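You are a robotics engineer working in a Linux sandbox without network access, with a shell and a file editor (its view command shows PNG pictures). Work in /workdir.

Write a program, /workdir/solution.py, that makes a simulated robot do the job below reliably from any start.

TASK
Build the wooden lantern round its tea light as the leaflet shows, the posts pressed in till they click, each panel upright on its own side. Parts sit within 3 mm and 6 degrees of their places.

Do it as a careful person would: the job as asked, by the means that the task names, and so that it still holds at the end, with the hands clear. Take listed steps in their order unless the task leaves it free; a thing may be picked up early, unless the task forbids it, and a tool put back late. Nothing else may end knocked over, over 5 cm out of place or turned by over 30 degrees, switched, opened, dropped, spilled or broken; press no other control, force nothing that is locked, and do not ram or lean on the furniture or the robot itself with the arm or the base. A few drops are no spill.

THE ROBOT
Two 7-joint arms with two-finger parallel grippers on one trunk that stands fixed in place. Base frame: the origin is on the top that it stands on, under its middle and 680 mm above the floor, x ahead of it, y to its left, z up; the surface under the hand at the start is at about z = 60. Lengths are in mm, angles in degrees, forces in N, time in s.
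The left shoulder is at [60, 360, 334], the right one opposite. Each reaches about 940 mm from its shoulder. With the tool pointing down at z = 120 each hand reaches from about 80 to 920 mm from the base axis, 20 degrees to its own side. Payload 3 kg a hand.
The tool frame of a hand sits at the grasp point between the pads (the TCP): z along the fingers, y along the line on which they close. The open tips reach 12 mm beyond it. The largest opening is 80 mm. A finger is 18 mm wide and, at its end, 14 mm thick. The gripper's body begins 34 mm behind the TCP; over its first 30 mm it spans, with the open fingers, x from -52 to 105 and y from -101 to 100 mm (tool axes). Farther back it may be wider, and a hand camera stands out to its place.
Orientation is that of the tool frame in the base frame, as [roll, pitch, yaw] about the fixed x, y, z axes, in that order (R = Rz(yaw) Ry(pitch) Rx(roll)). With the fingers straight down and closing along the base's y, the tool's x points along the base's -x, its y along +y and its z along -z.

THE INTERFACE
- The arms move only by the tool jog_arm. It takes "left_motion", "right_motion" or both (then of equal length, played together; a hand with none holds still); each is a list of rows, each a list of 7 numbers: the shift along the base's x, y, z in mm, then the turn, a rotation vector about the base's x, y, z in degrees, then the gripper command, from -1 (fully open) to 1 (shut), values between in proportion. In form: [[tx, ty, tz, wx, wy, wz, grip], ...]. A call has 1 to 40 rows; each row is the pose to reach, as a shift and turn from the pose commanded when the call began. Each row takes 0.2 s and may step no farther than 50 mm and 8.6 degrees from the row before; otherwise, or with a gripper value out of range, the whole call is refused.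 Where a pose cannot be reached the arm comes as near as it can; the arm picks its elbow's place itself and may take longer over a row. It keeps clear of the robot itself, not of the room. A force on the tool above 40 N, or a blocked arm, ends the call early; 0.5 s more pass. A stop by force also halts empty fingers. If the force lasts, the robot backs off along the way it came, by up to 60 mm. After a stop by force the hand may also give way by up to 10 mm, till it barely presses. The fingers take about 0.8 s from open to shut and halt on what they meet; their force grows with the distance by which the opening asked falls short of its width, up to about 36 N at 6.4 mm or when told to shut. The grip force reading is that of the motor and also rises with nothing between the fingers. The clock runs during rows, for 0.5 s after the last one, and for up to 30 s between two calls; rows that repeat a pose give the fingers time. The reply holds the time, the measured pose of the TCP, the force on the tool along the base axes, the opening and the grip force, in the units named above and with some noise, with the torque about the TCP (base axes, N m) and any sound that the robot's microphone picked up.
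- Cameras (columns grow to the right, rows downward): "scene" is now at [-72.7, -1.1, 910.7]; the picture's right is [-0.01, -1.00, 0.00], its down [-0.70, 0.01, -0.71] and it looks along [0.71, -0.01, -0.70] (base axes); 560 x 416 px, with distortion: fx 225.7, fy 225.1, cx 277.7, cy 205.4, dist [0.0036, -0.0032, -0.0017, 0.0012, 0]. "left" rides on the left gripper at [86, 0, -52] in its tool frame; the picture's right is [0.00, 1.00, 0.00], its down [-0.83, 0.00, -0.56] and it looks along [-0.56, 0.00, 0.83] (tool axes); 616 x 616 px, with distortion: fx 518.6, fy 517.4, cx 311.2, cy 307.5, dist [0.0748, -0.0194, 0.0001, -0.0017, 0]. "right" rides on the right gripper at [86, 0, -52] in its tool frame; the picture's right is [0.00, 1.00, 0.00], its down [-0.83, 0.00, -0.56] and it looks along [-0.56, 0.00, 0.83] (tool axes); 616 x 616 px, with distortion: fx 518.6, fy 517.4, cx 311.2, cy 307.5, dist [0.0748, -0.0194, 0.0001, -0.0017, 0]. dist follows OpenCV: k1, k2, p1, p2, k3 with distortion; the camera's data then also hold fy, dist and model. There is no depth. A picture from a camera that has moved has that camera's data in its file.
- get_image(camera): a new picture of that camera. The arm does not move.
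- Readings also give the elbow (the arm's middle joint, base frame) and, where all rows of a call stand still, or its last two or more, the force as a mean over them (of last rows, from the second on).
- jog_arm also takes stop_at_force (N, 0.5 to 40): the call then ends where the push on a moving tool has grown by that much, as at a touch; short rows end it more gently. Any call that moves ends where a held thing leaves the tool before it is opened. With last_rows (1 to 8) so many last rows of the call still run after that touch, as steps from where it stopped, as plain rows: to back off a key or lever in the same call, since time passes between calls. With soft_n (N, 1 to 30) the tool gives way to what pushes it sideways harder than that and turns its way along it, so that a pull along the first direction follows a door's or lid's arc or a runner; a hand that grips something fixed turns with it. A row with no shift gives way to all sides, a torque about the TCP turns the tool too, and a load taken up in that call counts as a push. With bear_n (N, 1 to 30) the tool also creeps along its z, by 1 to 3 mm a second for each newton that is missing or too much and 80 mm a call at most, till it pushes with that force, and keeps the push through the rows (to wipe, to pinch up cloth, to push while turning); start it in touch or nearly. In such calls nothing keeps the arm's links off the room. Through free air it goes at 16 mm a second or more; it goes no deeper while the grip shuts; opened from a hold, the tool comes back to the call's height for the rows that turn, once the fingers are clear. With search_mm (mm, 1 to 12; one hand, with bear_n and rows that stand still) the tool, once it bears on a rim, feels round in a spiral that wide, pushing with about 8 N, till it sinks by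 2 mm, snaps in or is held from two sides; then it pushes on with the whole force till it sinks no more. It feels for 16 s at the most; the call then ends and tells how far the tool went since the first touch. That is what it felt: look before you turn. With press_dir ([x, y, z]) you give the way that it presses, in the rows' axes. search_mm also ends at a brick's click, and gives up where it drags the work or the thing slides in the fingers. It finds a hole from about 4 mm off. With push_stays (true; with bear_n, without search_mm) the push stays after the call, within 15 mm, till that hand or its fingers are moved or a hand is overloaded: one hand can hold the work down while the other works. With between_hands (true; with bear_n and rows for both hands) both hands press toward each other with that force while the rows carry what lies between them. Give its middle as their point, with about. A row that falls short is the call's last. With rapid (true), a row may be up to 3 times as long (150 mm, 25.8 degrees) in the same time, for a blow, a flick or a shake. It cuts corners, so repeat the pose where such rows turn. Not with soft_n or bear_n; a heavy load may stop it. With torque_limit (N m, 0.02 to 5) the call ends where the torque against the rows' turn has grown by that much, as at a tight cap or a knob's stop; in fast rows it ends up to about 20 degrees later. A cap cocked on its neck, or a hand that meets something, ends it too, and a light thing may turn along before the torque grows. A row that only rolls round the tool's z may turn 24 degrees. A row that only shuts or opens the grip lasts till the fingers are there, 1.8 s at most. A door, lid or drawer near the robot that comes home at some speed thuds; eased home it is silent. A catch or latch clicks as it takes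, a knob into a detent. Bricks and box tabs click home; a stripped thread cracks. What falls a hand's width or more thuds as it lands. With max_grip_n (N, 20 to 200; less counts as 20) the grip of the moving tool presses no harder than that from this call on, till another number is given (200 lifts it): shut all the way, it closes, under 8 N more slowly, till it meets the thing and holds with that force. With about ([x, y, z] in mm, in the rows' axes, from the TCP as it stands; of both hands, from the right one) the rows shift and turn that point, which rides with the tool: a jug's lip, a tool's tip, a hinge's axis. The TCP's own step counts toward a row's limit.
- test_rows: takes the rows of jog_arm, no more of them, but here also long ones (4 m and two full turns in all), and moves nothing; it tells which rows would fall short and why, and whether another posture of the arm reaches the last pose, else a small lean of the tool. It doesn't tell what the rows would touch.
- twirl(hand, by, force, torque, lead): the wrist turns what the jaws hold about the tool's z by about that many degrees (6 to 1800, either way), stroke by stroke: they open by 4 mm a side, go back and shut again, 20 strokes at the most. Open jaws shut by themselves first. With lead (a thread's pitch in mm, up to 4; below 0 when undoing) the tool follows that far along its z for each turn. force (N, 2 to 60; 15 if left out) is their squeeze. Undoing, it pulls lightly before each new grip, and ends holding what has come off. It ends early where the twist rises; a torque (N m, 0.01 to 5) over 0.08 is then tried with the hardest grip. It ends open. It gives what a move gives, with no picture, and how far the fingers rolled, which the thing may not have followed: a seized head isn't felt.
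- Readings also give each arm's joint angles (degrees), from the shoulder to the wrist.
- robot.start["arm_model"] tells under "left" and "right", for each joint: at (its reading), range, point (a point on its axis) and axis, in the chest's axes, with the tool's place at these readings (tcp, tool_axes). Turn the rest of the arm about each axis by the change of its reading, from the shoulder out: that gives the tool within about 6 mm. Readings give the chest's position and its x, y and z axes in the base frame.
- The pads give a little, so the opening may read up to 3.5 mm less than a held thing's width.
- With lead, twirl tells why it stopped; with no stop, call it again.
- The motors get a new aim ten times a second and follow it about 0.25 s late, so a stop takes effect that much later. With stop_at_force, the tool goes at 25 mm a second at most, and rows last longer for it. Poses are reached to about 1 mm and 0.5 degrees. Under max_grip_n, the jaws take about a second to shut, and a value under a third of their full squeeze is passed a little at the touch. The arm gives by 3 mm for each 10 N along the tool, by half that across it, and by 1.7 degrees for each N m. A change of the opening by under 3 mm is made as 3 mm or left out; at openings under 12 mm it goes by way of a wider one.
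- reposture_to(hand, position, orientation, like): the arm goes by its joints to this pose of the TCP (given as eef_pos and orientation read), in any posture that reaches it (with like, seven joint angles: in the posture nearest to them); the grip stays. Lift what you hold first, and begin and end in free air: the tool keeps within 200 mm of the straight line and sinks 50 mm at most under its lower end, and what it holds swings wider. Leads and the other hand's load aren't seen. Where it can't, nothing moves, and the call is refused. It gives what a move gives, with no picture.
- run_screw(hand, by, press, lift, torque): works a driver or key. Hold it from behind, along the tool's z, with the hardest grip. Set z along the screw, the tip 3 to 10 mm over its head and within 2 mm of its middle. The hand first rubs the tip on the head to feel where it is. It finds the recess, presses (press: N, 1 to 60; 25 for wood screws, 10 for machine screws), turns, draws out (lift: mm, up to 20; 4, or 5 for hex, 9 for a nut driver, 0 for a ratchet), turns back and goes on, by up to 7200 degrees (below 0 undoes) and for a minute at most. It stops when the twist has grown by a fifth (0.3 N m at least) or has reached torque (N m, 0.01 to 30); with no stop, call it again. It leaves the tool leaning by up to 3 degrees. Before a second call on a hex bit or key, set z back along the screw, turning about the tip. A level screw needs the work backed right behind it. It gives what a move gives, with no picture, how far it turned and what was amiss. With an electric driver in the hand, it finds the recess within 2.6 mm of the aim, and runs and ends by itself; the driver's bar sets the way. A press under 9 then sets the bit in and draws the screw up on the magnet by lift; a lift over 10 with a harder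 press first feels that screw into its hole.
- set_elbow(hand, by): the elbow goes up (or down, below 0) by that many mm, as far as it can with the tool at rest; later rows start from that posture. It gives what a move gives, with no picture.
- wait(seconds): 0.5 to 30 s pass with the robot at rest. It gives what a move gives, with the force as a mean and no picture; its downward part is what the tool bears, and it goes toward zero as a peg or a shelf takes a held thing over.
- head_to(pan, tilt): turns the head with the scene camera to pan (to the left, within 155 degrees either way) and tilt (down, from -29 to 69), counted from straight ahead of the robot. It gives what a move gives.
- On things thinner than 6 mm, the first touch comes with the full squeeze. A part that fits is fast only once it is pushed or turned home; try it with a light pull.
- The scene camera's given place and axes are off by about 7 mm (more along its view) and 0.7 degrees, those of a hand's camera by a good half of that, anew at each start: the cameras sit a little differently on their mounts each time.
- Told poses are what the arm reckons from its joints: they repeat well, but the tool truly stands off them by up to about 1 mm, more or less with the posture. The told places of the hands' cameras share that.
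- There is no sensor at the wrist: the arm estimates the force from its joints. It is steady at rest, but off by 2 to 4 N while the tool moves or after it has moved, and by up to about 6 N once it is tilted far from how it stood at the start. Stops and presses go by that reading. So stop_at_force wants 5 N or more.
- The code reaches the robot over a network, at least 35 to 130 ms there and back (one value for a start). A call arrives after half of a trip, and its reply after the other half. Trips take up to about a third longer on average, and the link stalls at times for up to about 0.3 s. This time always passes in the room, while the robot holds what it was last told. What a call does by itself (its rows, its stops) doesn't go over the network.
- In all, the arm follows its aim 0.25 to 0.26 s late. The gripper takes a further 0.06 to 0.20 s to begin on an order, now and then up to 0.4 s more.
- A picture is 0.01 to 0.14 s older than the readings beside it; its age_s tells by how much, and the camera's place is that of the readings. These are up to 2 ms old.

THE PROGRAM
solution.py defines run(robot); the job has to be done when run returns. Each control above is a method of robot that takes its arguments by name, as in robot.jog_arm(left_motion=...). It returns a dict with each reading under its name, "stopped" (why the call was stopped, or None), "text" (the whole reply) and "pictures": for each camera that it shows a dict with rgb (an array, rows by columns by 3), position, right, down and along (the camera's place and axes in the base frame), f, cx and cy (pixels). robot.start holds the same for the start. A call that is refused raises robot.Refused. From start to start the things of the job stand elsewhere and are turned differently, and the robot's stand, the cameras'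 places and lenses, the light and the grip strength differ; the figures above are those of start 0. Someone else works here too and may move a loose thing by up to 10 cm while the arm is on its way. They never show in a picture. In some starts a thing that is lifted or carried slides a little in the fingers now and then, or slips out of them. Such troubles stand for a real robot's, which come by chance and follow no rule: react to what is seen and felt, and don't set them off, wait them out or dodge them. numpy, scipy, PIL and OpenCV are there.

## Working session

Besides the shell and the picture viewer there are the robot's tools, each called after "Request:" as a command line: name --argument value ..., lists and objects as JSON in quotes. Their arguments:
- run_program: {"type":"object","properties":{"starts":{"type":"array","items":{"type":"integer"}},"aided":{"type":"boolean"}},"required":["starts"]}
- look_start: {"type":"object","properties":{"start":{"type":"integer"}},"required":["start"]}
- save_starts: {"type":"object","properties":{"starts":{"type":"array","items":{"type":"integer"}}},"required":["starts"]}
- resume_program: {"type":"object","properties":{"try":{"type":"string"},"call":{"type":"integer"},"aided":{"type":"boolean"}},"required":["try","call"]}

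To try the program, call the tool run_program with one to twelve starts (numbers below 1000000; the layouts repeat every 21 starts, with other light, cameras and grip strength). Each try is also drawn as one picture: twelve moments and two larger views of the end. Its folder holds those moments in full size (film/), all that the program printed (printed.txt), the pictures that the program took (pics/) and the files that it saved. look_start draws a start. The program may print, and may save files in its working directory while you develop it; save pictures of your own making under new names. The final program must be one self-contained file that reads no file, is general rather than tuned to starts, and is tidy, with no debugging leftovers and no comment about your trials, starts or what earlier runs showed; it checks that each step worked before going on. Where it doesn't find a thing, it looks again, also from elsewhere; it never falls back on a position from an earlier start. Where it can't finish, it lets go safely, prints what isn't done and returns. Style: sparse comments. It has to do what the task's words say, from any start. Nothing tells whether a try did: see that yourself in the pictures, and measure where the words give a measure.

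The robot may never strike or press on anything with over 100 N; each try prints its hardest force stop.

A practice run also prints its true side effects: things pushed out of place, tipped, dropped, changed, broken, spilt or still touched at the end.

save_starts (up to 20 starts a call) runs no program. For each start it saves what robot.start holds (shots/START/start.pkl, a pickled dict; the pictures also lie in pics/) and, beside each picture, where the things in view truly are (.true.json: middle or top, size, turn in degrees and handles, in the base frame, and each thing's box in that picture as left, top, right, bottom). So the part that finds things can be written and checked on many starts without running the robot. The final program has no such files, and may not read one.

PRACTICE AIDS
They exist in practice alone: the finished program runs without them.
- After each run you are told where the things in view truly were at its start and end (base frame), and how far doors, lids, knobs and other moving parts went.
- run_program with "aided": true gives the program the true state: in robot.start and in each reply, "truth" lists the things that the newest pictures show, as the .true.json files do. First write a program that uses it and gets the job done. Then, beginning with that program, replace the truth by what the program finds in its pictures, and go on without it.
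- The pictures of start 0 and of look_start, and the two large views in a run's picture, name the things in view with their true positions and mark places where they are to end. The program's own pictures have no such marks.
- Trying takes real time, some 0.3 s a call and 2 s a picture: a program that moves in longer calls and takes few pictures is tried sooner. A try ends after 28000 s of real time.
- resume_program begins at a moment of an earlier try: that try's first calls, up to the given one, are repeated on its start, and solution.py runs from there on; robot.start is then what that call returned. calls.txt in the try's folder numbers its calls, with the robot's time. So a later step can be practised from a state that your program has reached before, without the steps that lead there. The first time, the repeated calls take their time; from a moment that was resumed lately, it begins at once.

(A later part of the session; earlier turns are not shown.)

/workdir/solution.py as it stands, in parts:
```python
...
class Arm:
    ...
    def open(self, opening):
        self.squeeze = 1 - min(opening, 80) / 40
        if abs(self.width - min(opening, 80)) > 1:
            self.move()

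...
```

```bash
cd /workdir && cat src/c_vision.py; cat build.sh
```

```text
# ---------------------------------------------------------------- pictures

class Thing:
    def __init__(self, kind, T, shape=None):
        self.kind, self.T, self.shape = kind, T, shape or SHAPES[kind]
        self.lost = self.fallen = self.tumbled = self.clicked = False
        self.origin, self.views = T, []  # where it was taken from; the pictures that it was found in after a fall

    @property
    def at(self):
        return self.T[:3, 3]

    @property
    def middle(self):
        return apply(self.T, self.shape.middle)

    @property
    def cloud(self):
        return apply(self.T, self.shape.cloud)

    def holds(self, points, grow):
        local = apply(inv(self.T), points)[:, None]
        return (np.abs(local - self.shape.boxes[:, :3]) < self.shape.boxes[:, 3:] + grow).all(2).any(1)


HUES = {  # middle, tolerance, least saturation
    "post": (-29, 13, 0.1), "fir": (-126, 20, 0.14), "house": (131, 22, 0.14), "star": (-78, 8, 0.35),
    "heart": (-3, 10, 0.28),
}


def ramp(value, low, high):
    return np.clip((value - low) / (high - low), 0, 1)


def packed(plane):
    """A measure in bytes, to spare memory, with its lowest value and its step."""
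    low, step = plane.min(), np.ptp(plane) / 255 + 1e-9
    return np.rint((plane - low) / step).astype(np.uint8), low, step


class View:
    """One picture of a hand's camera; `mount` is the shared estimate of how that camera sits off its told place."""

    def __init__(self, picture, tool, opening, mount):
        self.image = np.ascontiguousarray(picture["rgb"], np.uint8)
        self.focal = np.array([picture["f"], picture.get("fy", picture["f"])])
        self.middle = np.array([picture["cx"], picture["cy"]])
        self.lens = np.asarray(picture.get("dist", np.zeros(5)), float)
        self.tool, self.mount, self.slack = tool, mount, np.zeros(6)
        self.fingers = Thing("fingers", tool, fingers_shape(opening))
        self.place()

    def place(self):
        self.fingers.T = nudged(self.tool, self.slack)
        self.T = self.fingers.T @ CAMERA @ nudged(np.eye(4), self.mount)
        self.free = self.uncovered([(self.fingers.T, box) for box in self.fingers.shape.boxes])

    def uncovered(self, boxes):
        mask = np.ones(self.image.shape[:2], np.uint8)
        for T, box in boxes:
            corners = apply(T, box[:3] + lattice(*[(-1, 1)] * 3) * (box[3:] + 0.8))
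            if self.rays(corners)[2].min() > 10:
                cv2.fillConvexPoly(mask, cv2.convexHull(self.project(corners)[0].astype(np.int32)), 0)
        return mask

    def clear_of(self, things):
        """Where the picture shows neither the fingers nor the tall parts of these things."""
        tall = [(thing.T, box) for thing in things for box in thing.shape.boxes if box[5] > 15]
        return self.free * self.uncovered(tall)

    def rays(self, points):
        T = self.T.astype(points.dtype)
        c = (points - T[:3, 3]) @ T[:3, :3]
        depth = np.maximum(c[..., 2], 1)
        return np.clip(c[..., 0] / depth, -1.6, 1.6), np.clip(c[..., 1] / depth, -1.6, 1.6), depth

    def project(self, points):
        x, y, depth = self.rays(points)
        (k1, k2, p1, p2, k3), (fx, fy), (cx, cy) = self.lens.tolist(), self.focal.tolist(), self.middle.tolist()
        r2 = x * x + y * y
        radial = 1 + r2 * (k1 + r2 * (k2 + r2 * k3))
        u = (x * radial + 2 * p1 * x * y + p2 * (r2 + 2 * x * x)) * fx + cx
        v = (y * radial + 2 * p2 * x * y + p1 * (r2 + 2 * y * y)) * fy + cy
        height, width = self.image.shape[:2]
        return np.stack([u, v], -1), (depth > 20) & (u > 4) & (v > 4) & (u < width - 5) & (v < height - 5)

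    def channels(self):
        """Colour measures, and under "grain" the local edge direction as a doubled angle."""
        soft = cv2.GaussianBlur(self.image.astype(np.float32), (0, 0), 1.0)
        r, g, b = np.log(soft + 8).transpose(2, 0, 1)
        tint, grey = np.dstack([r - g, b - g]), soft.mean(2)
        some = np.vstack([tint[::6, ::6].reshape(-1, 2), np.zeros((50, 2), np.float32)])
        red, blue = (tint - np.median(some[norm(some, axis=1) < 0.2], 0)).transpose(2, 0, 1)
        hue, saturation = np.degrees(np.arctan2(blue, red)), np.hypot(red, blue)
        dx, dy = (cv2.Sobel(soft, cv2.CV_32F, k, 1 - k) / (8 * grey[..., None] + 200) for k in (1, 0))
        grain = cv2.GaussianBlur(np.dstack([(dx * dx - dy * dy).sum(2), 2 * (dx * dy).sum(2)]), (0, 0), 1.6)
        planes = {"grain": grain / (norm(grain, axis=2, keepdims=True) + 0.02 ** 2),
                  "bright": np.log(grey + 8), "warm": np.clip(r - b, -0.2, 0.8), "vivid": saturation,
                  **{kind: ramp(np.abs(hue - middle), width + 8, width) * ramp(saturation, 0.6 * least, 1.3 * least)
                     for kind, (middle, width, least) in HUES.items()}}
        return {name: packed(plane) for name, plane in planes.items()}

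    def sample(self, channel, pixels):
        plane, low, step = self.channels[channel]
        return low + step * cv2.remap(plane, pixels, None, cv2.INTER_LINEAR).astype(np.float32)

    def along(self, grain, x, y, ways):
        """How well the grain seen along the rays (x, y) suits edges that run these ways."""
        a, b, c = np.moveaxis((ways @ self.T[:3, :3]).astype(np.float32), -1, 0)
        u, v = a - c * x, b - c * y
        agreement = grain[..., 0] * (v * v - u * u) - grain[..., 1] * 2 * u * v
        return np.maximum(agreement / (u * u + v * v + 1e-6), 0) ** 2

    def response(self, points, ways):
        points = points.astype(np.float32)
        return self.along(self.sample("grain", self.project(points)[0]), *self.rays(points)[:2], ways)

    def hidden(self, points, things, grow):
        eye = self.T[:3, 3]
        blocked = np.zeros(len(points), bool)
        for thing in things:
            back = inv(thing.T)
            start = apply(back, points)[:, None]
            ray = apply(back, eye) - start + 1e-9
            centre, half = thing.shape.boxes[:, :3], thing.shape.boxes[:, 3:] + grow
            a, b = (centre - half - start) / ray, (centre + half - start) / ray
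            near, far = np.minimum(a, b).max(2), np.maximum(a, b).min(2)
            blocked |= ((near < far) & (far > 0) & (far < 1)).any(1)
        return blocked

    def visible_edges(self, thing, others):
        edges = thing.shape.edges
        ray = apply(inv(thing.T), self.T[:3, 3]) - edges[:, :3]
        one, two = (edges[:, 6:9] * ray).sum(1) > 0, (edges[:, 9:12] * ray).sum(1) > 0
        edges = edges[np.where(edges[:, 12] > 0, one != two, one | two) & self.project(apply(thing.T, edges[:, :3]))[1]]
        points = apply(thing.T, edges[:, :3])
        keep = ~self.hidden(points, [o for o in [*others, self.fingers] if o is not thing], 0.7)
        if thing.shape.hides_itself:
            keep &= ~self.hidden(points, [thing], -0.2)
        return edges[keep]


class Scan:
    """The contrast found along the normal of each edge sample of a thing that a view should show."""

    def __init__(self, view, thing, edges, reach):
        self.points = apply(thing.T, edges[:, :3])
        pixels = view.project(self.points)[0]
        along = view.project(self.points + 0.1 * edges[:, 3:6] @ thing.T[:3, :3].T)[0] - pixels
        along /= norm(along, axis=1)[:, None] + 1e-9
        across = np.c_[-along[:, 1], along[:, 0]]
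        self.rate = np.stack([((view.project(self.points + 0.1 * axis)[0] - pixels) * across).sum(1) * 10
                              for axis in np.eye(3)], 1)
        self.rows = twist_rows(self.rate, self.points - thing.at)
        self.steps = np.arange(-reach - 3, reach + 3.01, 0.5)
        grid = (pixels[:, None, None] + across[:, None, None] * self.steps[:, None, None]
                + along[:, None, None] * np.arange(-2, 3)[:, None]).astype(np.float32).reshape(len(pixels), -1, 2)
        strip = cv2.remap(view.image, grid, None, cv2.INTER_LINEAR, borderMode=cv2.BORDER_REPLICATE)
        strip = strip.reshape(len(pixels), -1, 5, 3).mean(2, np.float32)
        self.slope = norm(gaussian_filter1d(strip, 1.3, axis=1, order=1, mode="nearest"), axis=2) * 2
        self.contrast = self.slope / (gaussian_filter1d(strip.mean(2), 4, axis=1, mode="nearest") + 25)
        left, mid, right = self.slope[:, :-2], self.slope[:, 1:-1], self.slope[:, 2:]
        self.peaks = ((mid > left) & (mid >= right)) * ramp(self.contrast[:, 1:-1], 0.02, 0.07)
        self.places = self.steps[1:-1] + 0.25 * (left - right) / np.minimum(left - 2 * mid + right, -1e-6)

    def nearest(self, reach):
        """How far off the best edge near each sample lies, in pixels, and how much it counts."""
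        near = np.exp(-0.5 * np.minimum((self.places / reach) ** 2, 50))
        best = np.arange(len(self.points)), (self.peaks * np.minimum(self.contrast[:, 1:-1], 0.4) * near).argmax(1)
        misses = np.where(self.peaks[best] > 0, self.places[best], 0)
        return misses, self.peaks[best] * np.clip(1 - (misses / (1.5 * reach)) ** 2, 0, 1) ** 2

    def agreement(self, twists, blur):
        """How many samples would lie on an edge after each of these small moves."""
        hits = np.minimum(gaussian_filter1d(self.peaks, 2 * blur, axis=1) * 5 * blur, 1)
        index = np.rint(2 * (twists @ self.rows.T - self.steps[1])).astype(int).clip(0, hits.shape[1] - 1)
        return hits[np.arange(len(hits)), index].sum(1)


def twist_rows(rate, arms):
    return np.c_[rate, np.radians(np.cross(arms, rate))]


def sightings(views, thing, others):
    pairs = [(view, view.visible_edges(thing, others)) for view in views]
    return [(view, edges) for view, edges in pairs if len(edges) > 5]


def snap(views, thing, others, twists):
    """Moves the thing by whichever of the twists lays its edges best on those in the pictures."""
    votes = -1e-3 * norm(twists, axis=1)
    for view, edges in sightings(views, thing, others):
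        edges = edges[::1 + len(edges) // 300]
        reach = min(np.abs(twists @ Scan(view, thing, edges, 1).rows.T).max(), 90)
        votes += Scan(view, thing, edges, np.ceil(reach)).agreement(twists, max(1.0, reach / 14))
    thing.T = nudged(thing.T, twists[votes.argmax()])


def flat_twists(shift, angle, n=15):
    steps = np.linspace(-shift, shift, n)
    grid = lattice(steps, steps, np.linspace(-angle, angle, 9 if angle else 1))
    return np.c_[grid[:, :2], np.zeros((len(grid), 3)), grid[:, 2]]


def free_twists(thing, shift, angle, n=2500):
    strewn = np.random.default_rng(0).normal(size=(n, 6)) * np.linspace(0, 0.6, n)[:, None]
    spin = angle * strewn[:, 3:]
    return np.c_[shift * strewn[:, :3] + np.cross(np.radians(spin), thing.at - thing.middle), spin]


def fit(views, thing, others, spread, axes=np.eye(3), reaches=(3, 2, 1.5, 1.2), anchor=None):
    """Lays the thing's edges on the pictures; `spread` is how far it may be from `anchor` in mm and degrees."""
    anchor = thing.T if anchor is None else anchor
    frame = np.kron(np.eye(2), axes)
    prior = frame @ np.diag(1 / np.square(spread)) @ frame.T
    seen = sightings(views, thing, others)
    for reach in reaches:
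        H, b = prior.copy(), prior @ offset(thing.T, anchor)
        for view, edges in seen:
            scan = Scan(view, thing, edges, np.ceil(2 * reach))
            misses, weights = scan.nearest(reach)
            H += scan.rows.T @ (scan.rows * weights[:, None])
            b += scan.rows.T @ (weights * misses)
        thing.T = nudged(thing.T, np.linalg.solve(H, b))


def match(views, thing, others):
    """The share of the thing's edge samples that lie on an edge, and how many should be in sight."""
    weights = [Scan(view, thing, edges, 3).nearest(1.5)[1] for view, edges in sightings(views, thing, others)]
    count = sum(map(len, weights))
    return sum(map(np.sum, weights)) / max(count, 1), count


def colour_match(views, thing, others):
    views = [view for view, _ in sightings(views, thing, others)]

    def mean(channel, points):
        points, values = apply(thing.T, points), []
        for view in views if len(points) else ():
            pixels, inside = view.project(points)
            inside &= ~view.hidden(points, [o for o in [*others, view.fingers] if o is not thing], -1.0)
            values += list(view.sample(channel, pixels[None].astype(np.float32))[0, inside])
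        return np.mean(values) if values else np.nan if len(points) else 0.0

    factors = [floor + (1 - floor) * ramp(mean(channel, inside) - mean(channel, outside), low, high)
               for channel, inside, outside, low, high, floor in thing.shape.tests]
    return np.prod(np.nan_to_num(factors, nan=0.8))


def align_on_fingers(views):
    """A first guess at one camera's mount, from where it shows the fingers."""
    mount, steps = views[0].mount, np.linspace(-16, 16, 33)
    shifts = lattice(steps, steps, 1.4 * steps[::2])
    votes = -0.01 * np.square(shifts).sum(1)
    for view in views:
        edges, T = view.fingers.shape.edges, view.fingers.T
        points = apply(T, edges[:, :3]) + (shifts @ view.T[:3, :3].T)[:, None]
        votes += view.response(points, edges[:, 3:6] @ T[:3, :3].T).sum(1)
    results = []
    for _ in range(6):
        shift = shifts[votes.argmax()]
        votes[norm((shifts - shift) * [1, 1, 0.4], axis=1) < 2] = 0
        mount[:] = np.r_[-shift, 0, 0, 0]
        calibrate(views, [])
        results.append((sum(match([view], view.fingers, [])[0] for view in views), tuple(mount)))
    mount[:] = max(results)[1]
    calibrate(views, [])


def calibrate(views, things):
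    """Fits the cameras' mounts and the things on the table together; gives how far the table lies off."""
    for view in views:
        view.place()
    mounts = list({id(view.mount): view.mount for view in views}.values())
    blocks = np.arange(6 * (len(mounts) + len(views) + len(things))).reshape(-1, 6) + 1
    at = dict(zip(map(id, [*mounts, *views, *things]), blocks))
    seen = [(thing, *pair) for thing in things for pair in sightings(views, thing, things)]
    seen += [(view.fingers, *pair) for view in views for pair in sightings([view], view.fingers, [])]
    rise = 0.0
    for reach in (10, 10, 8, 6, 5, 4, 3, 2, 2, 1.5, 1.2, 1.2):
        H, b = np.zeros((blocks.size + 1,) * 2), np.zeros(blocks.size + 1)
        for thing, view, edges in seen:
            fingers = thing is view.fingers
            scan = Scan(view, thing, edges, np.ceil(2 * reach))
            misses, weights = scan.nearest(reach)
            R = view.T[:3, :3]
            index, J = at[id(view.mount)], -twist_rows(scan.rate @ R, (scan.points - view.T[:3, 3]) @ R)
            if not fingers:
                index = np.r_[index, at[id(view)], at[id(thing)], 0]
                J = np.c_[J, -twist_rows(scan.rate, scan.points - view.tool[:3, 3]), scan.rows, scan.rate[:, 2]]
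            H[np.ix_(index, index)] += J.T @ (J * weights[:, None])
            b[index] += J.T @ (weights * misses)
        priors = [(m, m, [4] * 3 + [0.4] * 3) for m in mounts] + [(v, v.slack, [0.25] * 3 + [0.03] * 3) for v in views]
        priors += [(t, np.zeros(6), [9, 9, 1e-3, 1e-3, 1e-3, 9]) for t in things]
        for owner, value, spread in priors:
            index = at[id(owner)]
            H[index, index] += 1 / np.square(spread)
            b[index] -= value / np.square(spread)
        H[0, 0] += 0.01
        step = np.linalg.solve(H, b)
        for owner, value, _ in priors[:len(mounts) + len(views)]:
            value += step[at[id(owner)]]
        for thing in things:
            thing.T = nudged(shifted(thing.T, Z * step[0]), step[at[id(thing)]])
        for view in views:
            view.place()
        rise += step[0]
    return rise


class Ground:
    """The pictures laid onto level planes over a piece of the table, to search for a shape at every place and turn."""

    def __init__(self, views, low, high, cell=3.0, known=()):
        self.views, self.low, self.cell = views, np.array(low, float), cell
        self.size = tuple(((high - self.low) / cell).astype(int))
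        self.masks = [view.clear_of(known) for view in views]

    def lay(self, z, whats, pad):
        """Layers at height z, in thousandths: colour channels by their names, edge responses by their directions."""
        ticks = [low + self.cell * np.arange(-pad, n + pad) for low, n in zip(self.low, self.size)]
        points = np.stack(np.meshgrid(*ticks, [z], indexing="ij"), -1)[:, :, 0].astype(np.float32)
        count = np.full(points.shape[:2], 1e-3, np.float32)
        totals = {what: np.zeros_like(count) for what in whats}
        for view, mask in zip(self.views, self.masks):
            pixels, inside = view.project(points)
            if inside.any():
                window = tuple(slice(k.min(), k.max() + 1) for k in np.nonzero(inside))
                pixels, (x, y, _) = np.ascontiguousarray(pixels[window]), view.rays(points[window])
                grain = view.sample("grain", pixels)
                free = inside[window] * cv2.remap(mask, pixels, None, cv2.INTER_NEAREST)
                count[window] += free
                for what, total in totals.items():
                    value = view.sample(what, pixels) if isinstance(what, str) else view.along(grain, x, y, what)
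                    total[window] += value * free
        return {what: np.rint(1000 * total / (count if isinstance(what, str) else count + 0.15)).astype(np.int16)
                for what, total in totals.items()}

    def probes(self, shape, marks, T):
        """The layers and cells to read for a shape in pose T: for its edges, then for both sides of each test."""
        d = marks[:, 3:6] @ T[:3, :3].T
        d = d * np.where(d[:, 2] + 1e-3 * d[:, 1] < 0, -1, 1)[:, None]
        heading = np.round(np.arctan2(d[:, 1], d[:, 0]) * 8 / np.pi) * np.pi / 8
        flat = np.hypot(d[:, 0], d[:, 1])
        ways = np.c_[flat * np.cos(heading), flat * np.sin(heading), d[:, 2]].round(1)
        groups = [(marks[:, :3], map(tuple, ways))]
        groups += [(side, itertools.repeat(test[0])) for test in shape.tests for side in test[1:3]]
        return [[(3 * round(z / 3), what, round(x / self.cell), round(y / self.cell))
                 for (x, y, z), what in zip(apply(T, points), whats)] for points, whats in groups]

    def search(self, shape, rest, period, count=4):
        """The best scores and poses of a shape that lies as `rest` but for its place and its turn about z."""
        R = rest[:3, :3]
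        marks = shape.edges[(np.maximum(shape.edges[:, 6:9] @ R[2], shape.edges[:, 9:12] @ R[2]) > 0.3)
                            & (shape.edges[:, 12] == 0)]
        marks = marks[::1 + len(marks) // 70]
        radius = norm(apply(rest, shape.cloud)[:, :2], axis=1).max()
        yaws = np.arange(0, period + 1e-3, min(10, np.degrees(1.4 * self.cell / radius)))
        probes, wanted = [self.probes(shape, marks, pose(yaw=yaw) @ rest) for yaw in yaws], collections.defaultdict(set)
        for z, what, _, _ in itertools.chain(*itertools.chain(*probes)):
            wanted[z].add(what)
        pad = int((radius + 60) / self.cell)
        layers = {z: self.lay(z, whats, pad) for z, whats in wanted.items()}

        def mean(group):
            total = np.zeros(self.size, np.int32)
            for z, what, i, j in group:
                total += layers[z][what][pad + i:pad + i + self.size[0], pad + j:pad + j + self.size[1]]
            return total / max(1000 * len(group), 1)

        best, best_yaw = np.zeros(self.size), np.zeros(self.size)
        for yaw, (edges, *sides) in zip(yaws, probes):
            score = mean(edges)
            for (*_, low, high, floor), inside, outside in zip(shape.tests, sides[::2], sides[1::2]):
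                score *= floor + (1 - floor) * ramp(mean(inside) - mean(outside), low, high)
            best_yaw[score > best] = yaw
            best = np.maximum(best, score)
        cells = np.argwhere((best == maximum_filter(best, 9)) & (best > 0.02))
        cells = sorted(map(tuple, cells), key=lambda c: -best[c])[:count]
        return [(best[c], pose([*(self.low + self.cell * np.array(c)), 0], best_yaw[c]) @ rest) for c in cells]


def hue_field(views, kind, others, low, high, cell=3.0):
    """For a grid of points: how surely all pictures show the part's hue there, known things aside."""
    ticks = [np.arange(a, b, cell, dtype=np.float32) for a, b in zip(low, high)]
    grid = np.stack(np.meshgrid(*ticks, indexing="ij"), -1)
    total = count = np.float32(0)
    for view in views:
        pixels, inside = view.project(grid.reshape(len(grid), -1, 3))
        seen = inside * cv2.remap(view.clear_of(others), pixels, None, cv2.INTER_NEAREST)
        total, count = total + seen * view.sample(kind, pixels), count + seen
    field, points = (total / np.maximum(count + 0.3, 2.5)).ravel() ** 2, grid.reshape(-1, 3)
    likely = np.nonzero(field > 0.1)[0]
    for other in others:
        near = likely[norm(points[likely] - other.middle, axis=1) < np.ptp(other.shape.cloud, axis=0).max()]
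        field[near[other.holds(points[near], 1.5)]] = 0
    return gaussian_filter(field.reshape(grid.shape[:3]), 0.7), points


def fill_hue(views, kind, others, low, high, cell=3.0, n=900):
    """The poses in which a part best fills the space that has its hue."""
    field, points = hue_field(views, kind, others, low, high, cell)
    rng, shape, weights = np.random.default_rng(0), SHAPES[kind], field.ravel().astype(float) ** 3 + 1e-12
    at = points[rng.choice(len(points), n, p=weights / weights.sum())].astype(float)
    axes, best = turn(rng.normal(size=(n, 3)) * 90), np.zeros(n)
    for k, spread in enumerate(np.geomspace(1, 0.04, 180)):
        new_at = at + rng.normal(size=(n, 3)) * 12 * spread
        new_axes = turn(rng.normal(size=(n, 3)) * 25 * spread) @ axes
        cells = ((shape.painted - shape.middle) @ new_axes.transpose(0, 2, 1) + new_at[:, None] - low) / cell
        score = map_coordinates(field, cells.transpose(2, 0, 1), order=1).mean(1)
        better = score > best
        at[better], axes[better], best[better] = new_at[better], new_axes[better], score[better]
        if k % 45 == 44:
            fitter = np.tile(np.argsort(-best)[:n // 2], 2)
            at, axes, best = at[fitter], axes[fitter], best[fitter]
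    poses, live = [], best > max(0.12, best.max() / 2)
    while live.any() and len(poses) < 3:
        k = np.argmax(best * live)
        poses.append(pose(at[k], axes=axes[k]) @ pose(-shape.middle))
        live &= (norm(at - at[k], axis=1) > 10) | (np.abs(axes[:, :, 2] @ axes[k, :, 2]) < 0.97)
    return poses
#!/bin/bash
cd /workdir
if [ "$1" = final ]; then cat src/[a-y]_*.py | grep -v '^ *\(note\|keep\)(' > solution.py; else cat src/[a-z]_*.py > solution.py; fi
python -m py_compile solution.py && wc -l solution.py
```

```bash
cd /workdir && cp -r src src_v7 && ./build.sh final && awk 'length>120' solution.py | wc -l; grep -n "note(\|keep(\|traceback\|pickle\|open(['\"]\|truth\|_INJECT" solution.py; python -m pyflakes solution.py 2>&1 | head; python - <<'E'
import ast,re
src=open('/workdir/solution.py').read(); t=ast.parse(src)
for n in ast.walk(t):
    if isinstance(n,(ast.FunctionDef,ast.ClassDef)) and len(re.findall(r'\b'+n.name+r'\b',src))<2 and not n.name.startswith('__'): print('unused',n.name)
for f in ast.walk(t):
    if isinstance(f,ast.FunctionDef):
        st={n.id for n in ast.walk(f) if isinstance(n,ast.Name) and isinstance(n.ctx,ast.Store)}
        ld={n.id for n in ast.walk(f) if isinstance(n,ast.Name) and isinstance(n.ctx,ast.Load)}
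        if st-ld-{'_'}: print(f.name,st-ld)
E
grep -n "#" solution.py | grep -v "# ------" | cut -c1-170; md5sum solution.py; free -m; df -h . | tail -1
```

```text
2158 solution.py
0
python3.13: No module named pyflakes
115:        self.edges = np.zeros((0, 13))  # point, direction, normals of the two faces, whether only seen as an outline
116:        self.boxes = np.zeros((0, 6))  # middle, half size
118:        self.painted = np.zeros((0, 3))  # points that show the part's own hue from every side
252:MOTIFS = {  # the right half of each, from the top down
354:        self.origin, self.views = T, []  # where it was taken from; the pictures that it was found in after a fall
373:HUES = {  # middle, tolerance, least saturation
880:LANDINGS = {  # height and tilt in which a round or flat part may come to rest
1333:    "spot": Handling(16.5, 0, 0, 4, (0, 30, 60), (0, 15, 30, 45, 58), 0, FULL_SQUEEZE),  # pressed on with shut fingers
1334:    "tea light": Handling(18.8, 37, 56, 12, (0,), (0, 10, 20, 28, 36), 4, 20),  # thin plastic
1341:SPARE = {  # for fallen parts: points to hold, tool axes to swing round from, depths short of the points, width, opening
1417:SIDE_FROM_FIR = {"fir": 0, "house": 1, "heart": 2, "star": 3}  # as in the leaflet: anticlockwise, seen from above
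1619:        spins = spins if thing is self.lantern and len(self.fitted) > 1 else (0,)  # turning it needs a post to hold
1677:        if part.kind != "roof" or not 35 < lean_of(part.T) < 90:  # a leaning roof would topple onto its knob
1747:        if arm.load and arm.load.kind == "roof":  # it fills that hand's picture
12f615a65e690aaea8d57c5276075289  solution.py
               total        used        free      shared  buff/cache   available
Mem:            3984         407        3160          13         673        3576
Swap:              0           0           0
/dev/vda        252G   25G   57G  31% /
```

Request:
run_program --starts '[231,232,233,234,235,236,237,238,239,240,241,242]'

```text
start 231: the program ran to its end; ended at 1827 s after 918 calls; force stops 0; side effects: none; picture: runs/029_start231/film.png
truly, at the start (base frame, mm): lantern base middle [876.0, 58.0, 66.0], turned 86.0 degrees; battery tea light middle [664.0, -14.0, 78.0], turned 26.0 degrees; fir panel middle [622.0, 153.0, 109.0], turned 96.0 degrees; house panel middle [612.0, 257.0, 109.0], turned 96.0 degrees; star panel middle [663.0, -257.0, 109.0], turned 111.0 degrees; heart panel middle [625.0, -160.0, 109.0], turned 111.0 degrees; lantern roof middle [841.0, 255.0, 77.0], turned -40.0 degrees; corner post middle [838.0, -247.0, 118.0], turned 93.0 degrees; corner post middle [778.0, -250.0, 118.0], turned 93.0 degrees; corner post middle [835.0, -187.0, 118.0], turned 93.0 degrees; corner post middle [775.0, -190.0, 118.0], turned 93.0 degrees; panel holder middle [617.0, 205.0, 71.0], turned 96.0 degrees; panel holder middle [644.0, -209.0, 71.0], turned 111.0 degrees; letter t type middle [695.0, -410.0, 72.0], turned 83.0 degrees; brass heart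 middle [683.0, -470.0, 72.0], turned 94.0 degrees; leaflet middle [456.0, -40.0, 193.0], turned 93.0 degrees
truly, at the end (base frame, mm): lantern base middle [688.0, 12.0, 66.0], turned 91.0 degrees; battery tea light middle [687.0, 13.0, 85.0], turned 107.0 degrees; fir panel middle [622.0, 153.0, 109.0], turned 96.0 degrees; house panel middle [612.0, 257.0, 109.0], turned 96.0 degrees; star panel middle [663.0, -257.0, 109.0], turned 111.0 degrees; heart panel middle [625.0, -160.0, 109.0], turned 111.0 degrees; lantern roof middle [841.0, 255.0, 77.0], turned -40.0 degrees; corner post middle [914.0, -243.0, 69.0], turned -101.0 degrees; corner post middle [729.0, 55.0, 117.0], turned 1.0 degrees; corner post middle [645.0, 53.0, 117.0], turned 90.0 degrees; corner post middle [731.0, -29.0, 117.0], turned 1.0 degrees; leaflet middle [513.0, -652.0, 193.0], turned 89.0 degrees
Setback: the post slipped out of the fingers.
Not done: post, fir, house, star, heart, roof.

start 232: the program ran to its end; ended at 655 s after 491 calls; force stops 1, the hardest at 40 N; side effects: none; picture: runs/029_start232/film.png
truly, at the start (base frame, mm): lantern base middle [176.0, -39.0, 6.0], turned 126.0 degrees; battery tea light middle [409.0, -80.0, 18.0], turned -34.0 degrees; fir panel middle [457.0, -185.0, 49.0], turned -95.0 degrees; house panel middle [448.0, -289.0, 49.0], turned -95.0 degrees; star panel middle [380.0, 179.0, 49.0], turned -74.0 degrees; heart panel middle [408.0, 79.0, 49.0], turned -74.0 degrees; lantern roof middle [228.0, -218.0, 17.0], turned -103.0 degrees; corner post middle [177.0, 159.0, 58.0], turned -68.0 degrees; corner post middle [233.0, 182.0, 58.0], turned -68.0 degrees; corner post middle [200.0, 104.0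, 58.0], turned -68.0 degrees; corner post middle [255.0, 126.0, 58.0], turned -68.0 degrees; leaflet middle [614.0, -60.0, 133.0], turned -90.0 degrees; panel holder middle [394.0, 129.0, 11.0], turned -74.0 degrees; letter t type middle [355.0, 360.0, 12.0], turned -97.0 degrees; brass heart middle [367.0, 420.0, 12.0], turned -86.0 degrees; panel holder middle [452.0, -237.0, 11.0], turned -95.0 degrees
truly, at the end (base frame, mm): lantern base middle [372.0, -78.0, 6.0], turned 126.0 degrees; fir panel middle [338.0, -103.0, 57.0], turned -54.0 degrees; star panel middle [347.0, -44.0, 57.0], turned -144.0 degrees; lantern roof middle [372.0, -78.0, 119.0], turned -54.0 degrees; corner post middle [431.0, -87.0, 57.0], turned -144.0 degrees; corner post middle [363.0, -137.0, 57.0], turned -144.0 degrees; corner post middle [381.0, -19.0, 57.0], turned -54.0 degrees; corner post middle [313.0, -69.0, 57.0], turned -55.0 degrees; leaflet middle [544.0, 600.0, 133.0], turned -90.0 degrees
The lantern is built.

start 233: the program ran to its end; ended at 739 s after 541 calls; force stops 0; side effects: none; picture: runs/029_start233/film.png
truly, at the start (base frame, mm): lantern base middle [776.0, 89.0, 66.0], turned -64.0 degrees; battery tea light middle [641.0, 2.0, 78.0], turned -134.0 degrees; fir panel middle [624.0, 174.0, 109.0], turned 98.0 degrees; house panel middle [610.0, 278.0, 109.0], turned 98.0 degrees; star panel middle [601.0, -218.0, 109.0], turned 87.0 degrees; heart panel middle [607.0, -114.0, 109.0], turned 87.0 degrees; lantern roof middle [832.0, 257.0, 77.0], turned -157.0 degrees; corner post middle [802.0, -242.0, 118.0], turned 103.0 degrees; corner post middle [744.0, -255.0, 118.0], turned 103.0 degrees; corner post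 middle [789.0, -183.0, 118.0], turned 103.0 degrees; corner post middle [730.0, -197.0, 118.0], turned 103.0 degrees; letter t type middle [695.0, -410.0, 72.0], turned 83.0 degrees; panel holder middle [604.0, -166.0, 71.0], turned 87.0 degrees; post holder middle [766.0, -219.0, 71.0], turned 103.0 degrees; brass heart middle [683.0, -470.0, 72.0], turned 94.0 degrees; letter e type middle [795.0, -400.0, 72.0], turned 99.0 degrees
truly, at the end (base frame, mm): lantern base middle [638.0, 28.0, 66.0], turned -62.0 degrees; house panel middle [619.0, 65.0, 117.0], turned 28.0 degrees; heart panel middle [600.0, 8.0, 117.0], turned 118.0 degrees; lantern roof middle [638.0, 28.0, 179.0], turned -152.0 degrees; corner post middle [620.0, -29.0, 117.0], turned 118.0 degrees; corner post middle [694.0, 10.0, 117.0], turned 118.0 degrees; corner post middle [581.0, 45.0, 117.0], turned 118.0 degrees; corner post middle [655.0, 84.0, 117.0], turned 117.0 degrees; leaflet middle [506.0, -650.0, 193.0], turned 90.0 degrees
Setback: the star slipped out of the fingers.
The lantern is built.

start 234: the program ran to its end; ended at 615 s after 470 calls; force stops 0; side effects: none; picture: runs/029_start234/film.png
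truly, at the start (base frame, mm): lantern base middle [197.0, -19.0, 6.0], turned -132.0 degrees; battery tea light middle [402.0, -55.0, 18.0], turned -21.0 degrees; fir panel middle [423.0, -222.0, 49.0], turned -122.0 degrees; house panel middle [367.0, -310.0, 49.0], turned -122.0 degrees; star panel middle [367.0, 234.0, 49.0], turned -83.0 degrees; heart panel middle [379.0, 131.0, 49.0], turned -83.0 degrees; lantern roof middle [218.0, -228.0, 17.0], turned -103.0 degrees; corner post middle [166.0, 205.0, 58.0], turned -101.0 degrees; corner post middle [225.0, 194.0, 58.0], turned -101.0 degrees; corner post middle [155.0, 146.0, 58.0], turned -101.0 degrees; corner post middle [214.0, 135.0, 58.0], turned -101.0 degrees; leaflet middle [609.0, -70.0, 133.0], turned -90.0 degrees; panel holder middle [373.0, 183.0, 11.0], turned -83.0 degrees; letter t type middle [355.0, 360.0, 12.0], turned -97.0 degrees; brass heart middle [367.0, 420.0, 12.0], turned -86.0 degrees; leaflet middle [544.0, 600.0, 133.0], turned -90.0 degrees
truly, at the end (base frame, mm): lantern base middle [197.0, -22.0, 6.0], turned -132.0 degrees; house panel middle [228.0, -50.0, 57.0], turned -132.0 degrees; star panel middle [165.0, 6.0, 57.0], turned -132.0 degrees; lantern roof middle [197.0, -22.0, 119.0], turned 138.0 degrees; corner post middle [256.0, -19.0, 57.0], turned -42.0 degrees; corner post middle [194.0, 37.0, 57.0], turned -132.0 degrees; corner post middle [200.0, -81.0, 57.0], turned -42.0 degrees; corner post middle [137.0, -25.0, 57.0], turned 48.0 degrees; leaflet middle [544.0, 600.0, 133.0], turned -90.0 degrees
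The lantern is built.

start 235: the program ran to its end; ended at 594 s after 465 calls; force stops 0; side effects: none; picture: runs/029_start235/film.png
truly, at the start (base frame, mm): lantern base middle [253.0, -35.0, 6.0], turned 78.0 degrees; battery tea light middle [445.0, -28.0, 18.0], turned -86.0 degrees; fir panel middle [387.0, -196.0, 49.0], turned -106.0 degrees; house panel middle [358.0, -296.0, 49.0], turned -106.0 degrees; star panel middle [367.0, 225.0, 49.0], turned -78.0 degrees; heart panel middle [389.0, 124.0, 49.0], turned -78.0 degrees; lantern roof middle [182.0, -210.0, 17.0], turned 165.0 degrees; corner post middle [211.0, 183.0, 58.0], turned -82.0 degrees; corner post middle [270.0, 191.0, 58.0], turned -82.0 degrees; corner post middle [219.0, 124.0, 58.0], turned -82.0 degrees; corner post middle [278.0, 132.0, 58.0], turned -82.0 degrees; leaflet middle [594.0, -69.0, 133.0], turned -85.0 degrees; panel holder middle [378.0, 174.0, 11.0], turned -78.0 degrees; letter t type middle [355.0, 360.0, 12.0], turned -97.0 degrees; panel holder middle [372.0, -246.0, 11.0], turned -106.0 degrees; brass heart middle [367.0, 420.0, 12.0], turned -86.0 degrees
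truly, at the end (base frame, mm): lantern base middle [252.0, -37.0, 6.0], turned 77.0 degrees; fir panel middle [211.0, -27.0, 57.0], turned -103.0 degrees; heart panel middle [293.0, -46.0, 57.0], turned -103.0 degrees; lantern roof middle [251.0, -37.0, 119.0], turned 167.0 degrees; corner post middle [302.0, -6.0, 57.0], turned -103.0 degrees; corner post middle [283.0, -87.0, 57.0], turned -13.0 degrees; corner post middle [220.0, 13.0, 57.0], turned -104.0 degrees; corner post middle [201.0, -68.0, 57.0], turned -13.0 degrees; leaflet middle [544.0, 600.0, 133.0], turned -90.0 degrees
The lantern is built.

start 236: the program ran to its end; ended at 626 s after 463 calls; force stops 0; side effects: none; picture: runs/029_start236/film.png
truly, at the start (base frame, mm): lantern base middle [308.0, -84.0, 6.0], turned 84.0 degrees; battery tea light middle [437.0, -86.0, 18.0], turned 117.0 degrees; fir panel middle [438.0, -237.0, 49.0], turned -102.0 degrees; house panel middle [416.0, -339.0, 49.0], turned -102.0 degrees; star panel middle [450.0, 139.0, 49.0], turned -91.0 degrees; heart panel middle [449.0, 35.0, 49.0], turned -91.0 degrees; lantern roof middle [162.0, -208.0, 17.0], turned 91.0 degrees; corner post middle [261.0, 93.0, 58.0], turned -70.0 degrees; corner post middle [318.0, 113.0, 58.0], turned -70.0 degrees; corner post middle [282.0, 36.0, 58.0], turned -70.0 degrees; corner post middle [339.0, 57.0, 58.0], turned -70.0 degrees; leaflet middle [604.0, -79.0, 133.0], turned -88.0 degrees; panel holder middle [427.0, -288.0, 11.0], turned -102.0 degrees; panel holder middle [450.0, 87.0, 11.0], turned -91.0 degrees; post holder middle [300.0, 75.0, 11.0], turned -70.0 degrees
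truly, at the end (base frame, mm): lantern base middle [309.0, -84.0, 6.0], turned 83.0 degrees; fir panel middle [350.0, -89.0, 57.0], turned -97.0 degrees; heart panel middle [268.0, -79.0, 57.0], turned -97.0 degrees; lantern roof middle [309.0, -84.0, 119.0], turned -6.0 degrees; corner post middle [355.0, -47.0, 57.0], turned -97.0 degrees; corner post middle [346.0, -131.0, 57.0], turned -96.0 degrees; corner post middle [262.0, -121.0, 57.0], turned -97.0 degrees; corner post middle [272.0, -37.0, 57.0], turned -96.0 degrees; leaflet middle [544.0, 600.0, 133.0], turned -90.0 degrees
The lantern is built.

start 237: the program ran to its end; ended at 603 s after 455 calls; force stops 0; side effects: none; picture: runs/029_start237/film.png
truly, at the start (base frame, mm): lantern base middle [291.0, -85.0, 6.0], turned -44.0 degrees; battery tea light middle [416.0, -6.0, 18.0], turned -106.0 degrees; fir panel middle [423.0, -249.0, 49.0], turned -94.0 degrees; house panel middle [416.0, -353.0, 49.0], turned -94.0 degrees; star panel middle [341.0, 224.0, 49.0], turned -84.0 degrees; heart panel middle [352.0, 120.0, 49.0], turned -84.0 degrees; lantern roof middle [259.0, -265.0, 17.0], turned -110.0 degrees; corner post middle [131.0, 176.0, 58.0], turned -80.0 degrees; corner post middle [190.0, 186.0, 58.0], turned -80.0 degrees; corner post middle [141.0, 117.0, 58.0], turned -80.0 degrees; corner post middle [200.0, 127.0, 58.0], turned -80.0 degrees; leaflet middle [592.0, -143.0, 133.0], turned -88.0 degrees; panel holder middle [419.0, -301.0, 11.0], turned -94.0 degrees; panel holder middle [346.0, 172.0, 11.0], turned -84.0 degrees; letter t type middle [355.0, 360.0, 12.0], turned -97.0 degrees; brass heart middle [367.0, 420.0, 12.0], turned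 -86.0 degrees
truly, at the end (base frame, mm): lantern base middle [290.0, -85.0, 6.0], turned -44.0 degrees; star panel middle [260.0, -55.0, 57.0], turned -134.0 degrees; lantern roof middle [290.0, -85.0, 119.0], turned -44.0 degrees; corner post middle [289.0, -26.0, 57.0], turned -44.0 degrees; corner post middle [349.0, -84.0, 57.0], turned 45.0 degrees; corner post middle [231.0, -85.0, 57.0], turned -44.0 degrees; corner post middle [291.0, -144.0, 57.0], turned -44.0 degrees; leaflet middle [544.0, 600.0, 133.0], turned -90.0 degrees
The lantern is built.

start 238: the program ran to its end; ended at 631 s after 472 calls; force stops 0; side effects: none; picture: runs/029_start238/film.png
truly, at the start (base frame, mm): lantern base middle [242.0, -59.0, 6.0], turned 45.0 degrees; battery tea light middle [461.0, -47.0, 18.0], turned -107.0 degrees; fir panel middle [431.0, -227.0, 49.0], turned -111.0 degrees; house panel middle [394.0, -324.0, 49.0], turned -111.0 degrees; star panel middle [395.0, 168.0, 49.0], turned -67.0 degrees; heart panel middle [436.0, 73.0, 49.0], turned -67.0 degrees; lantern roof middle [250.0, -256.0, 17.0], turned -43.0 degrees; corner post middle [230.0, 201.0, 58.0], turned -91.0 degrees; corner post middle [290.0, 201.0, 58.0], turned -91.0 degrees; corner post middle [229.0, 141.0, 58.0], turned -91.0 degrees; corner post middle [289.0, 141.0, 58.0], turned -91.0 degrees; panel holder middle [412.0, -276.0, 11.0], turned -111.0 degrees; leaflet middle [614.0, -60.0, 133.0], turned -90.0 degrees; panel holder middle [416.0, 121.0, 11.0], turned -67.0 degrees; letter t type middle [355.0, 360.0, 12.0], turned -97.0 degrees; post holder middle [260.0, 171.0, 11.0], turned -91.0 degrees
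truly, at the end (base frame, mm): lantern base middle [242.0, -59.0, 6.0], turned 44.0 degrees; fir panel middle [213.0, -29.0, 57.0], turned -136.0 degrees; star panel middle [272.0, -30.0, 57.0], turned -45.0 degrees; lantern roof middle [243.0, -59.0, 119.0], turned -46.0 degrees; corner post middle [243.0, 1.0, 57.0], turned -135.0 degrees; corner post middle [183.0, -58.0, 57.0], turned -46.0 degrees; corner post middle [301.0, -59.0, 57.0], turned -136.0 degrees; corner post middle [241.0, -118.0, 57.0], turned -136.0 degrees; leaflet middle [544.0, 600.0, 133.0], turned -90.0 degrees
The lantern is built.

start 239: the program ran to its end; ended at 750 s after 554 calls; force stops 0; side effects: none; picture: runs/029_start239/film.png
truly, at the start (base frame, mm): lantern base middle [206.0, -33.0, 6.0], turned -35.0 degrees; battery tea light middle [251.0, -377.0, 18.0], turned 43.0 degrees; fir panel middle [429.0, -194.0, 49.0], turned -90.0 degrees; house panel middle [429.0, -298.0, 49.0], turned -90.0 degrees; star panel middle [415.0, 243.0, 49.0], turned -92.0 degrees; heart panel middle [412.0, 139.0, 49.0], turned -92.0 degrees; lantern roof middle [212.0, -220.0, 17.0], turned 132.0 degrees; corner post middle [250.0, 155.0, 58.0], turned -79.0 degrees; corner post middle [309.0, 167.0, 58.0], turned -79.0 degrees; corner post middle [262.0, 96.0, 58.0], turned -79.0 degrees; corner post middle [321.0, 108.0, 58.0], turned -79.0 degrees; leaflet middle [591.0, -28.0, 133.0], turned -94.0 degrees; panel holder middle [429.0, -246.0, 11.0], turned -90.0 degrees; panel holder middle [413.0, 191.0, 11.0], turned -92.0 degrees; leaflet middle [544.0, 600.0, 133.0], turned -90.0 degrees; letter t type middle [355.0, 360.0, 12.0], turned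 -97.0 degrees
truly, at the end (base frame, mm): lantern base middle [205.0, -35.0, 6.0], turned -34.0 degrees; house panel middle [240.0, -58.0, 57.0], turned -124.0 degrees; star panel middle [170.0, -12.0, 57.0], turned -123.0 degrees; lantern roof middle [205.0, -35.0, 119.0], turned 56.0 degrees; corner post middle [263.0, -23.0, 57.0], turned -124.0 degrees; corner post middle [193.0, 23.0, 57.0], turned -34.0 degrees; corner post middle [147.0, -47.0, 57.0], turned -33.0 degrees; corner post middle [217.0, -93.0, 57.0], turned -123.0 degrees; leaflet middle [544.0, 600.0, 133.0], turned -90.0 degrees
Setback: the house has slid in the fingers.
Setback: the house slipped out of the fingers.
The lantern is built.

start 240: the program ran to its end; ended at 765 s after 540 calls; force stops 0; side effects: none; picture: runs/029_start240/film.png
truly, at the start (base frame, mm): lantern base middle [235.0, -38.0, 6.0], turned 94.0 degrees; battery tea light middle [390.0, -72.0, 18.0], turned 71.0 degrees; fir panel middle [435.0, -213.0, 49.0], turned -90.0 degrees; house panel middle [435.0, -317.0, 49.0], turned -90.0 degrees; star panel middle [406.0, 246.0, 49.0], turned -91.0 degrees; heart panel middle [404.0, 142.0, 49.0], turned -91.0 degrees; lantern roof middle [195.0, -225.0, 17.0], turned 81.0 degrees; corner post middle [230.0, 184.0, 58.0], turned -54.0 degrees; corner post middle [278.0, 220.0, 58.0], turned -54.0 degrees; corner post middle [265.0, 136.0, 58.0], turned -54.0 degrees; corner post middle [314.0, 172.0, 58.0], turned -54.0 degrees; leaflet middle [606.0, -181.0, 133.0], turned -89.0 degrees; panel holder middle [405.0, 194.0, 11.0], turned -91.0 degrees; panel holder middle [435.0, -265.0, 11.0], turned -90.0 degrees; letter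 t type middle [355.0, 360.0, 12.0], turned -97.0 degrees; brass heart middle [367.0, 420.0, 12.0], turned -86.0 degrees
truly, at the end (base frame, mm): lantern base middle [238.0, -39.0, 6.0], turned 94.0 degrees; fir panel middle [196.0, -42.0, 57.0], turned -86.0 degrees; heart panel middle [279.0, -36.0, 57.0], turned -86.0 degrees; lantern roof middle [238.0, -39.0, 119.0], turned 4.0 degrees; corner post middle [193.0, 1.0, 57.0], turned -86.0 degrees; corner post middle [277.0, 6.0, 57.0], turned 4.0 degrees; corner post middle [198.0, -83.0, 57.0], turned 4.0 degrees; corner post middle [282.0, -78.0, 57.0], turned 4.0 degrees; leaflet middle [544.0, 600.0, 133.0], turned -90.0 degrees
Setback: the post slipped out of the fingers.
Setback: the roof slipped out of the fingers.
The lantern is built.

start 241: the program ran to its end; ended at 672 s after 503 calls; force stops 0; side effects: none; picture: runs/029_start241/film.png
truly, at the start (base frame, mm): lantern base middle [200.0, -97.0, 6.0], turned -47.0 degrees; battery tea light middle [568.0, -330.0, 18.0], turned -103.0 degrees; fir panel middle [411.0, -227.0, 49.0], turned -91.0 degrees; house panel middle [409.0, -331.0, 49.0], turned -91.0 degrees; star panel middle [366.0, 190.0, 49.0], turned -84.0 degrees; heart panel middle [377.0, 86.0, 49.0], turned -84.0 degrees; lantern roof middle [274.0, -354.0, 17.0], turned 67.0 degrees; corner post middle [203.0, 194.0, 58.0], turned -93.0 degrees; corner post middle [263.0, 191.0, 58.0], turned -93.0 degrees; corner post middle [200.0, 134.0, 58.0], turned -93.0 degrees; corner post middle [260.0, 131.0, 58.0], turned -93.0 degrees; leaflet middle [592.0, -27.0, 133.0], turned -95.0 degrees; panel holder middle [371.0, 138.0, 11.0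], turned -84.0 degrees; panel holder middle [410.0, -279.0, 11.0], turned -91.0 degrees; letter t type middle [355.0, 360.0, 12.0], turned -97.0 degrees; post holder middle [231.0, 162.0, 11.0], turned -93.0 degrees
truly, at the end (base frame, mm): lantern base middle [380.0, -61.0, 6.0], turned -42.0 degrees; fir panel middle [349.0, -33.0, 57.0], turned -132.0 degrees; house panel middle [352.0, -92.0, 57.0], turned -42.0 degrees; star panel middle [408.0, -30.0, 57.0], turned -42.0 degrees; lantern roof middle [381.0, -61.0, 119.0], turned 48.0 degrees; corner post middle [440.0, -58.0, 57.0], turned -42.0 degrees; corner post middle [321.0, -65.0, 57.0], turned -132.0 degrees; corner post middle [377.0, -2.0, 57.0], turned -132.0 degrees; corner post middle [384.0, -121.0, 57.0], turned -132.0 degrees; leaflet middle [544.0, 600.0, 133.0], turned -90.0 degrees
The lantern is built.

start 242: the program ran to its end; ended at 755 s after 548 calls; force stops 0; side effects: none; picture: runs/029_start242/film.png
truly, at the start (base frame, mm): lantern base middle [254.0, -21.0, 6.0], turned -117.0 degrees; battery tea light middle [440.0, -18.0, 18.0], turned -92.0 degrees; fir panel middle [416.0, -154.0, 49.0], turned -75.0 degrees; house panel middle [442.0, -254.0, 49.0], turned -75.0 degrees; star panel middle [418.0, 225.0, 49.0], turned -76.0 degrees; heart panel middle [443.0, 124.0, 49.0], turned -76.0 degrees; lantern roof middle [276.0, -285.0, 17.0], turned 67.0 degrees; corner post middle [218.0, 183.0, 58.0], turned -56.0 degrees; corner post middle [268.0, 216.0, 58.0], turned -56.0 degrees; corner post middle [251.0, 133.0, 58.0], turned -56.0 degrees; corner post middle [301.0, 166.0, 58.0], turned -56.0 degrees; leaflet middle [604.0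, -117.0, 133.0], turned -88.0 degrees; panel holder middle [430.0, 175.0, 11.0], turned -76.0 degrees; panel holder middle [429.0, -204.0, 11.0], turned -75.0 degrees; letter t type middle [355.0, 360.0, 12.0], turned -97.0 degrees; brass heart middle [367.0, 420.0, 12.0], turned -86.0 degrees
truly, at the end (base frame, mm): lantern base middle [254.0, -23.0, 6.0], turned -116.0 degrees; star panel middle [216.0, -4.0, 57.0], turned -116.0 degrees; lantern roof middle [253.0, -23.0, 119.0], turned 64.0 degrees; corner post middle [234.0, 33.0, 57.0], turned -26.0 degrees; corner post middle [310.0, -4.0, 57.0], turned -116.0 degrees; corner post middle [273.0, -79.0, 57.0], turned -26.0 degrees; corner post middle [197.0, -43.0, 57.0], turned -26.0 degrees; leaflet middle [544.0, 600.0, 133.0], turned -90.0 degrees
Setback: the post slipped out of the fingers.
Setback: the roof slipped out of the fingers.
The lantern is built.
```

View /workdir/runs/029_start231/film.png

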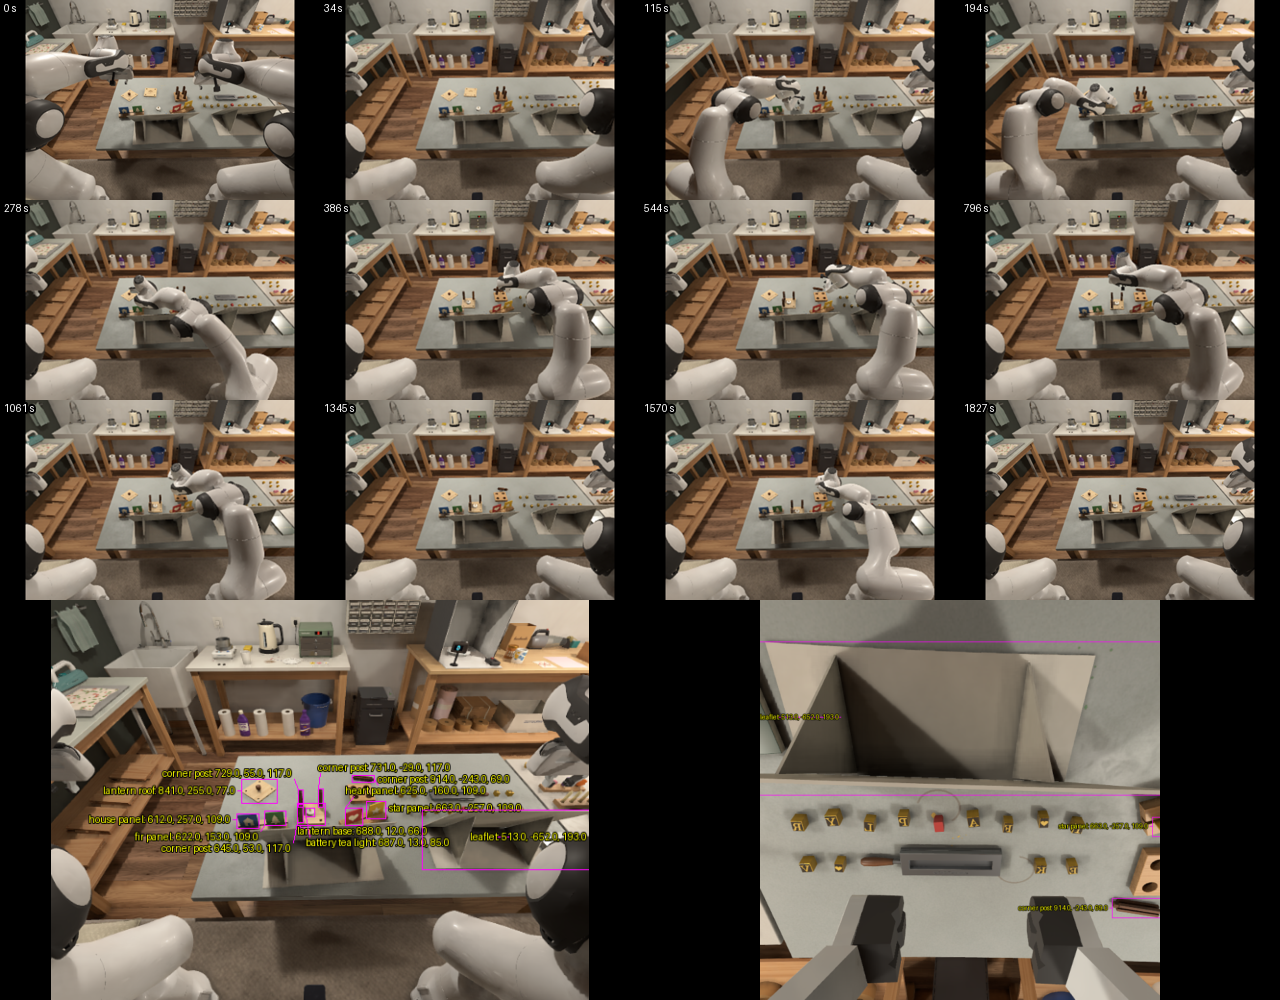

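```bash
cd /workdir && ls runs/029_start231 && ls runs/029_start231/pics | wc -l && grep -n "left the tool" runs/029_start231/calls.txt | cut -c1-250; sed -n 200,215p runs/029_start231/calls.txt | cut -c1-250
```

```text
calls.txt
film
film.png
pics
printed.txt
solution.py
440
200 333.6 s jog_arm
201 335.0 s jog_arm
202 336.1 s wait
203 336.2 s get_image
204 337.7 s jog_arm
205 340.1 s reposture_to
206 341.2 s wait
207 341.3 s get_image
208 344.7 s jog_arm
209 345.8 s wait
210 345.9 s get_image
211 348.1 s jog_arm
212 349.2 s wait
213 349.3 s get_image
214 351.1 s jog_arm
215 352.3 s jog_arm
```

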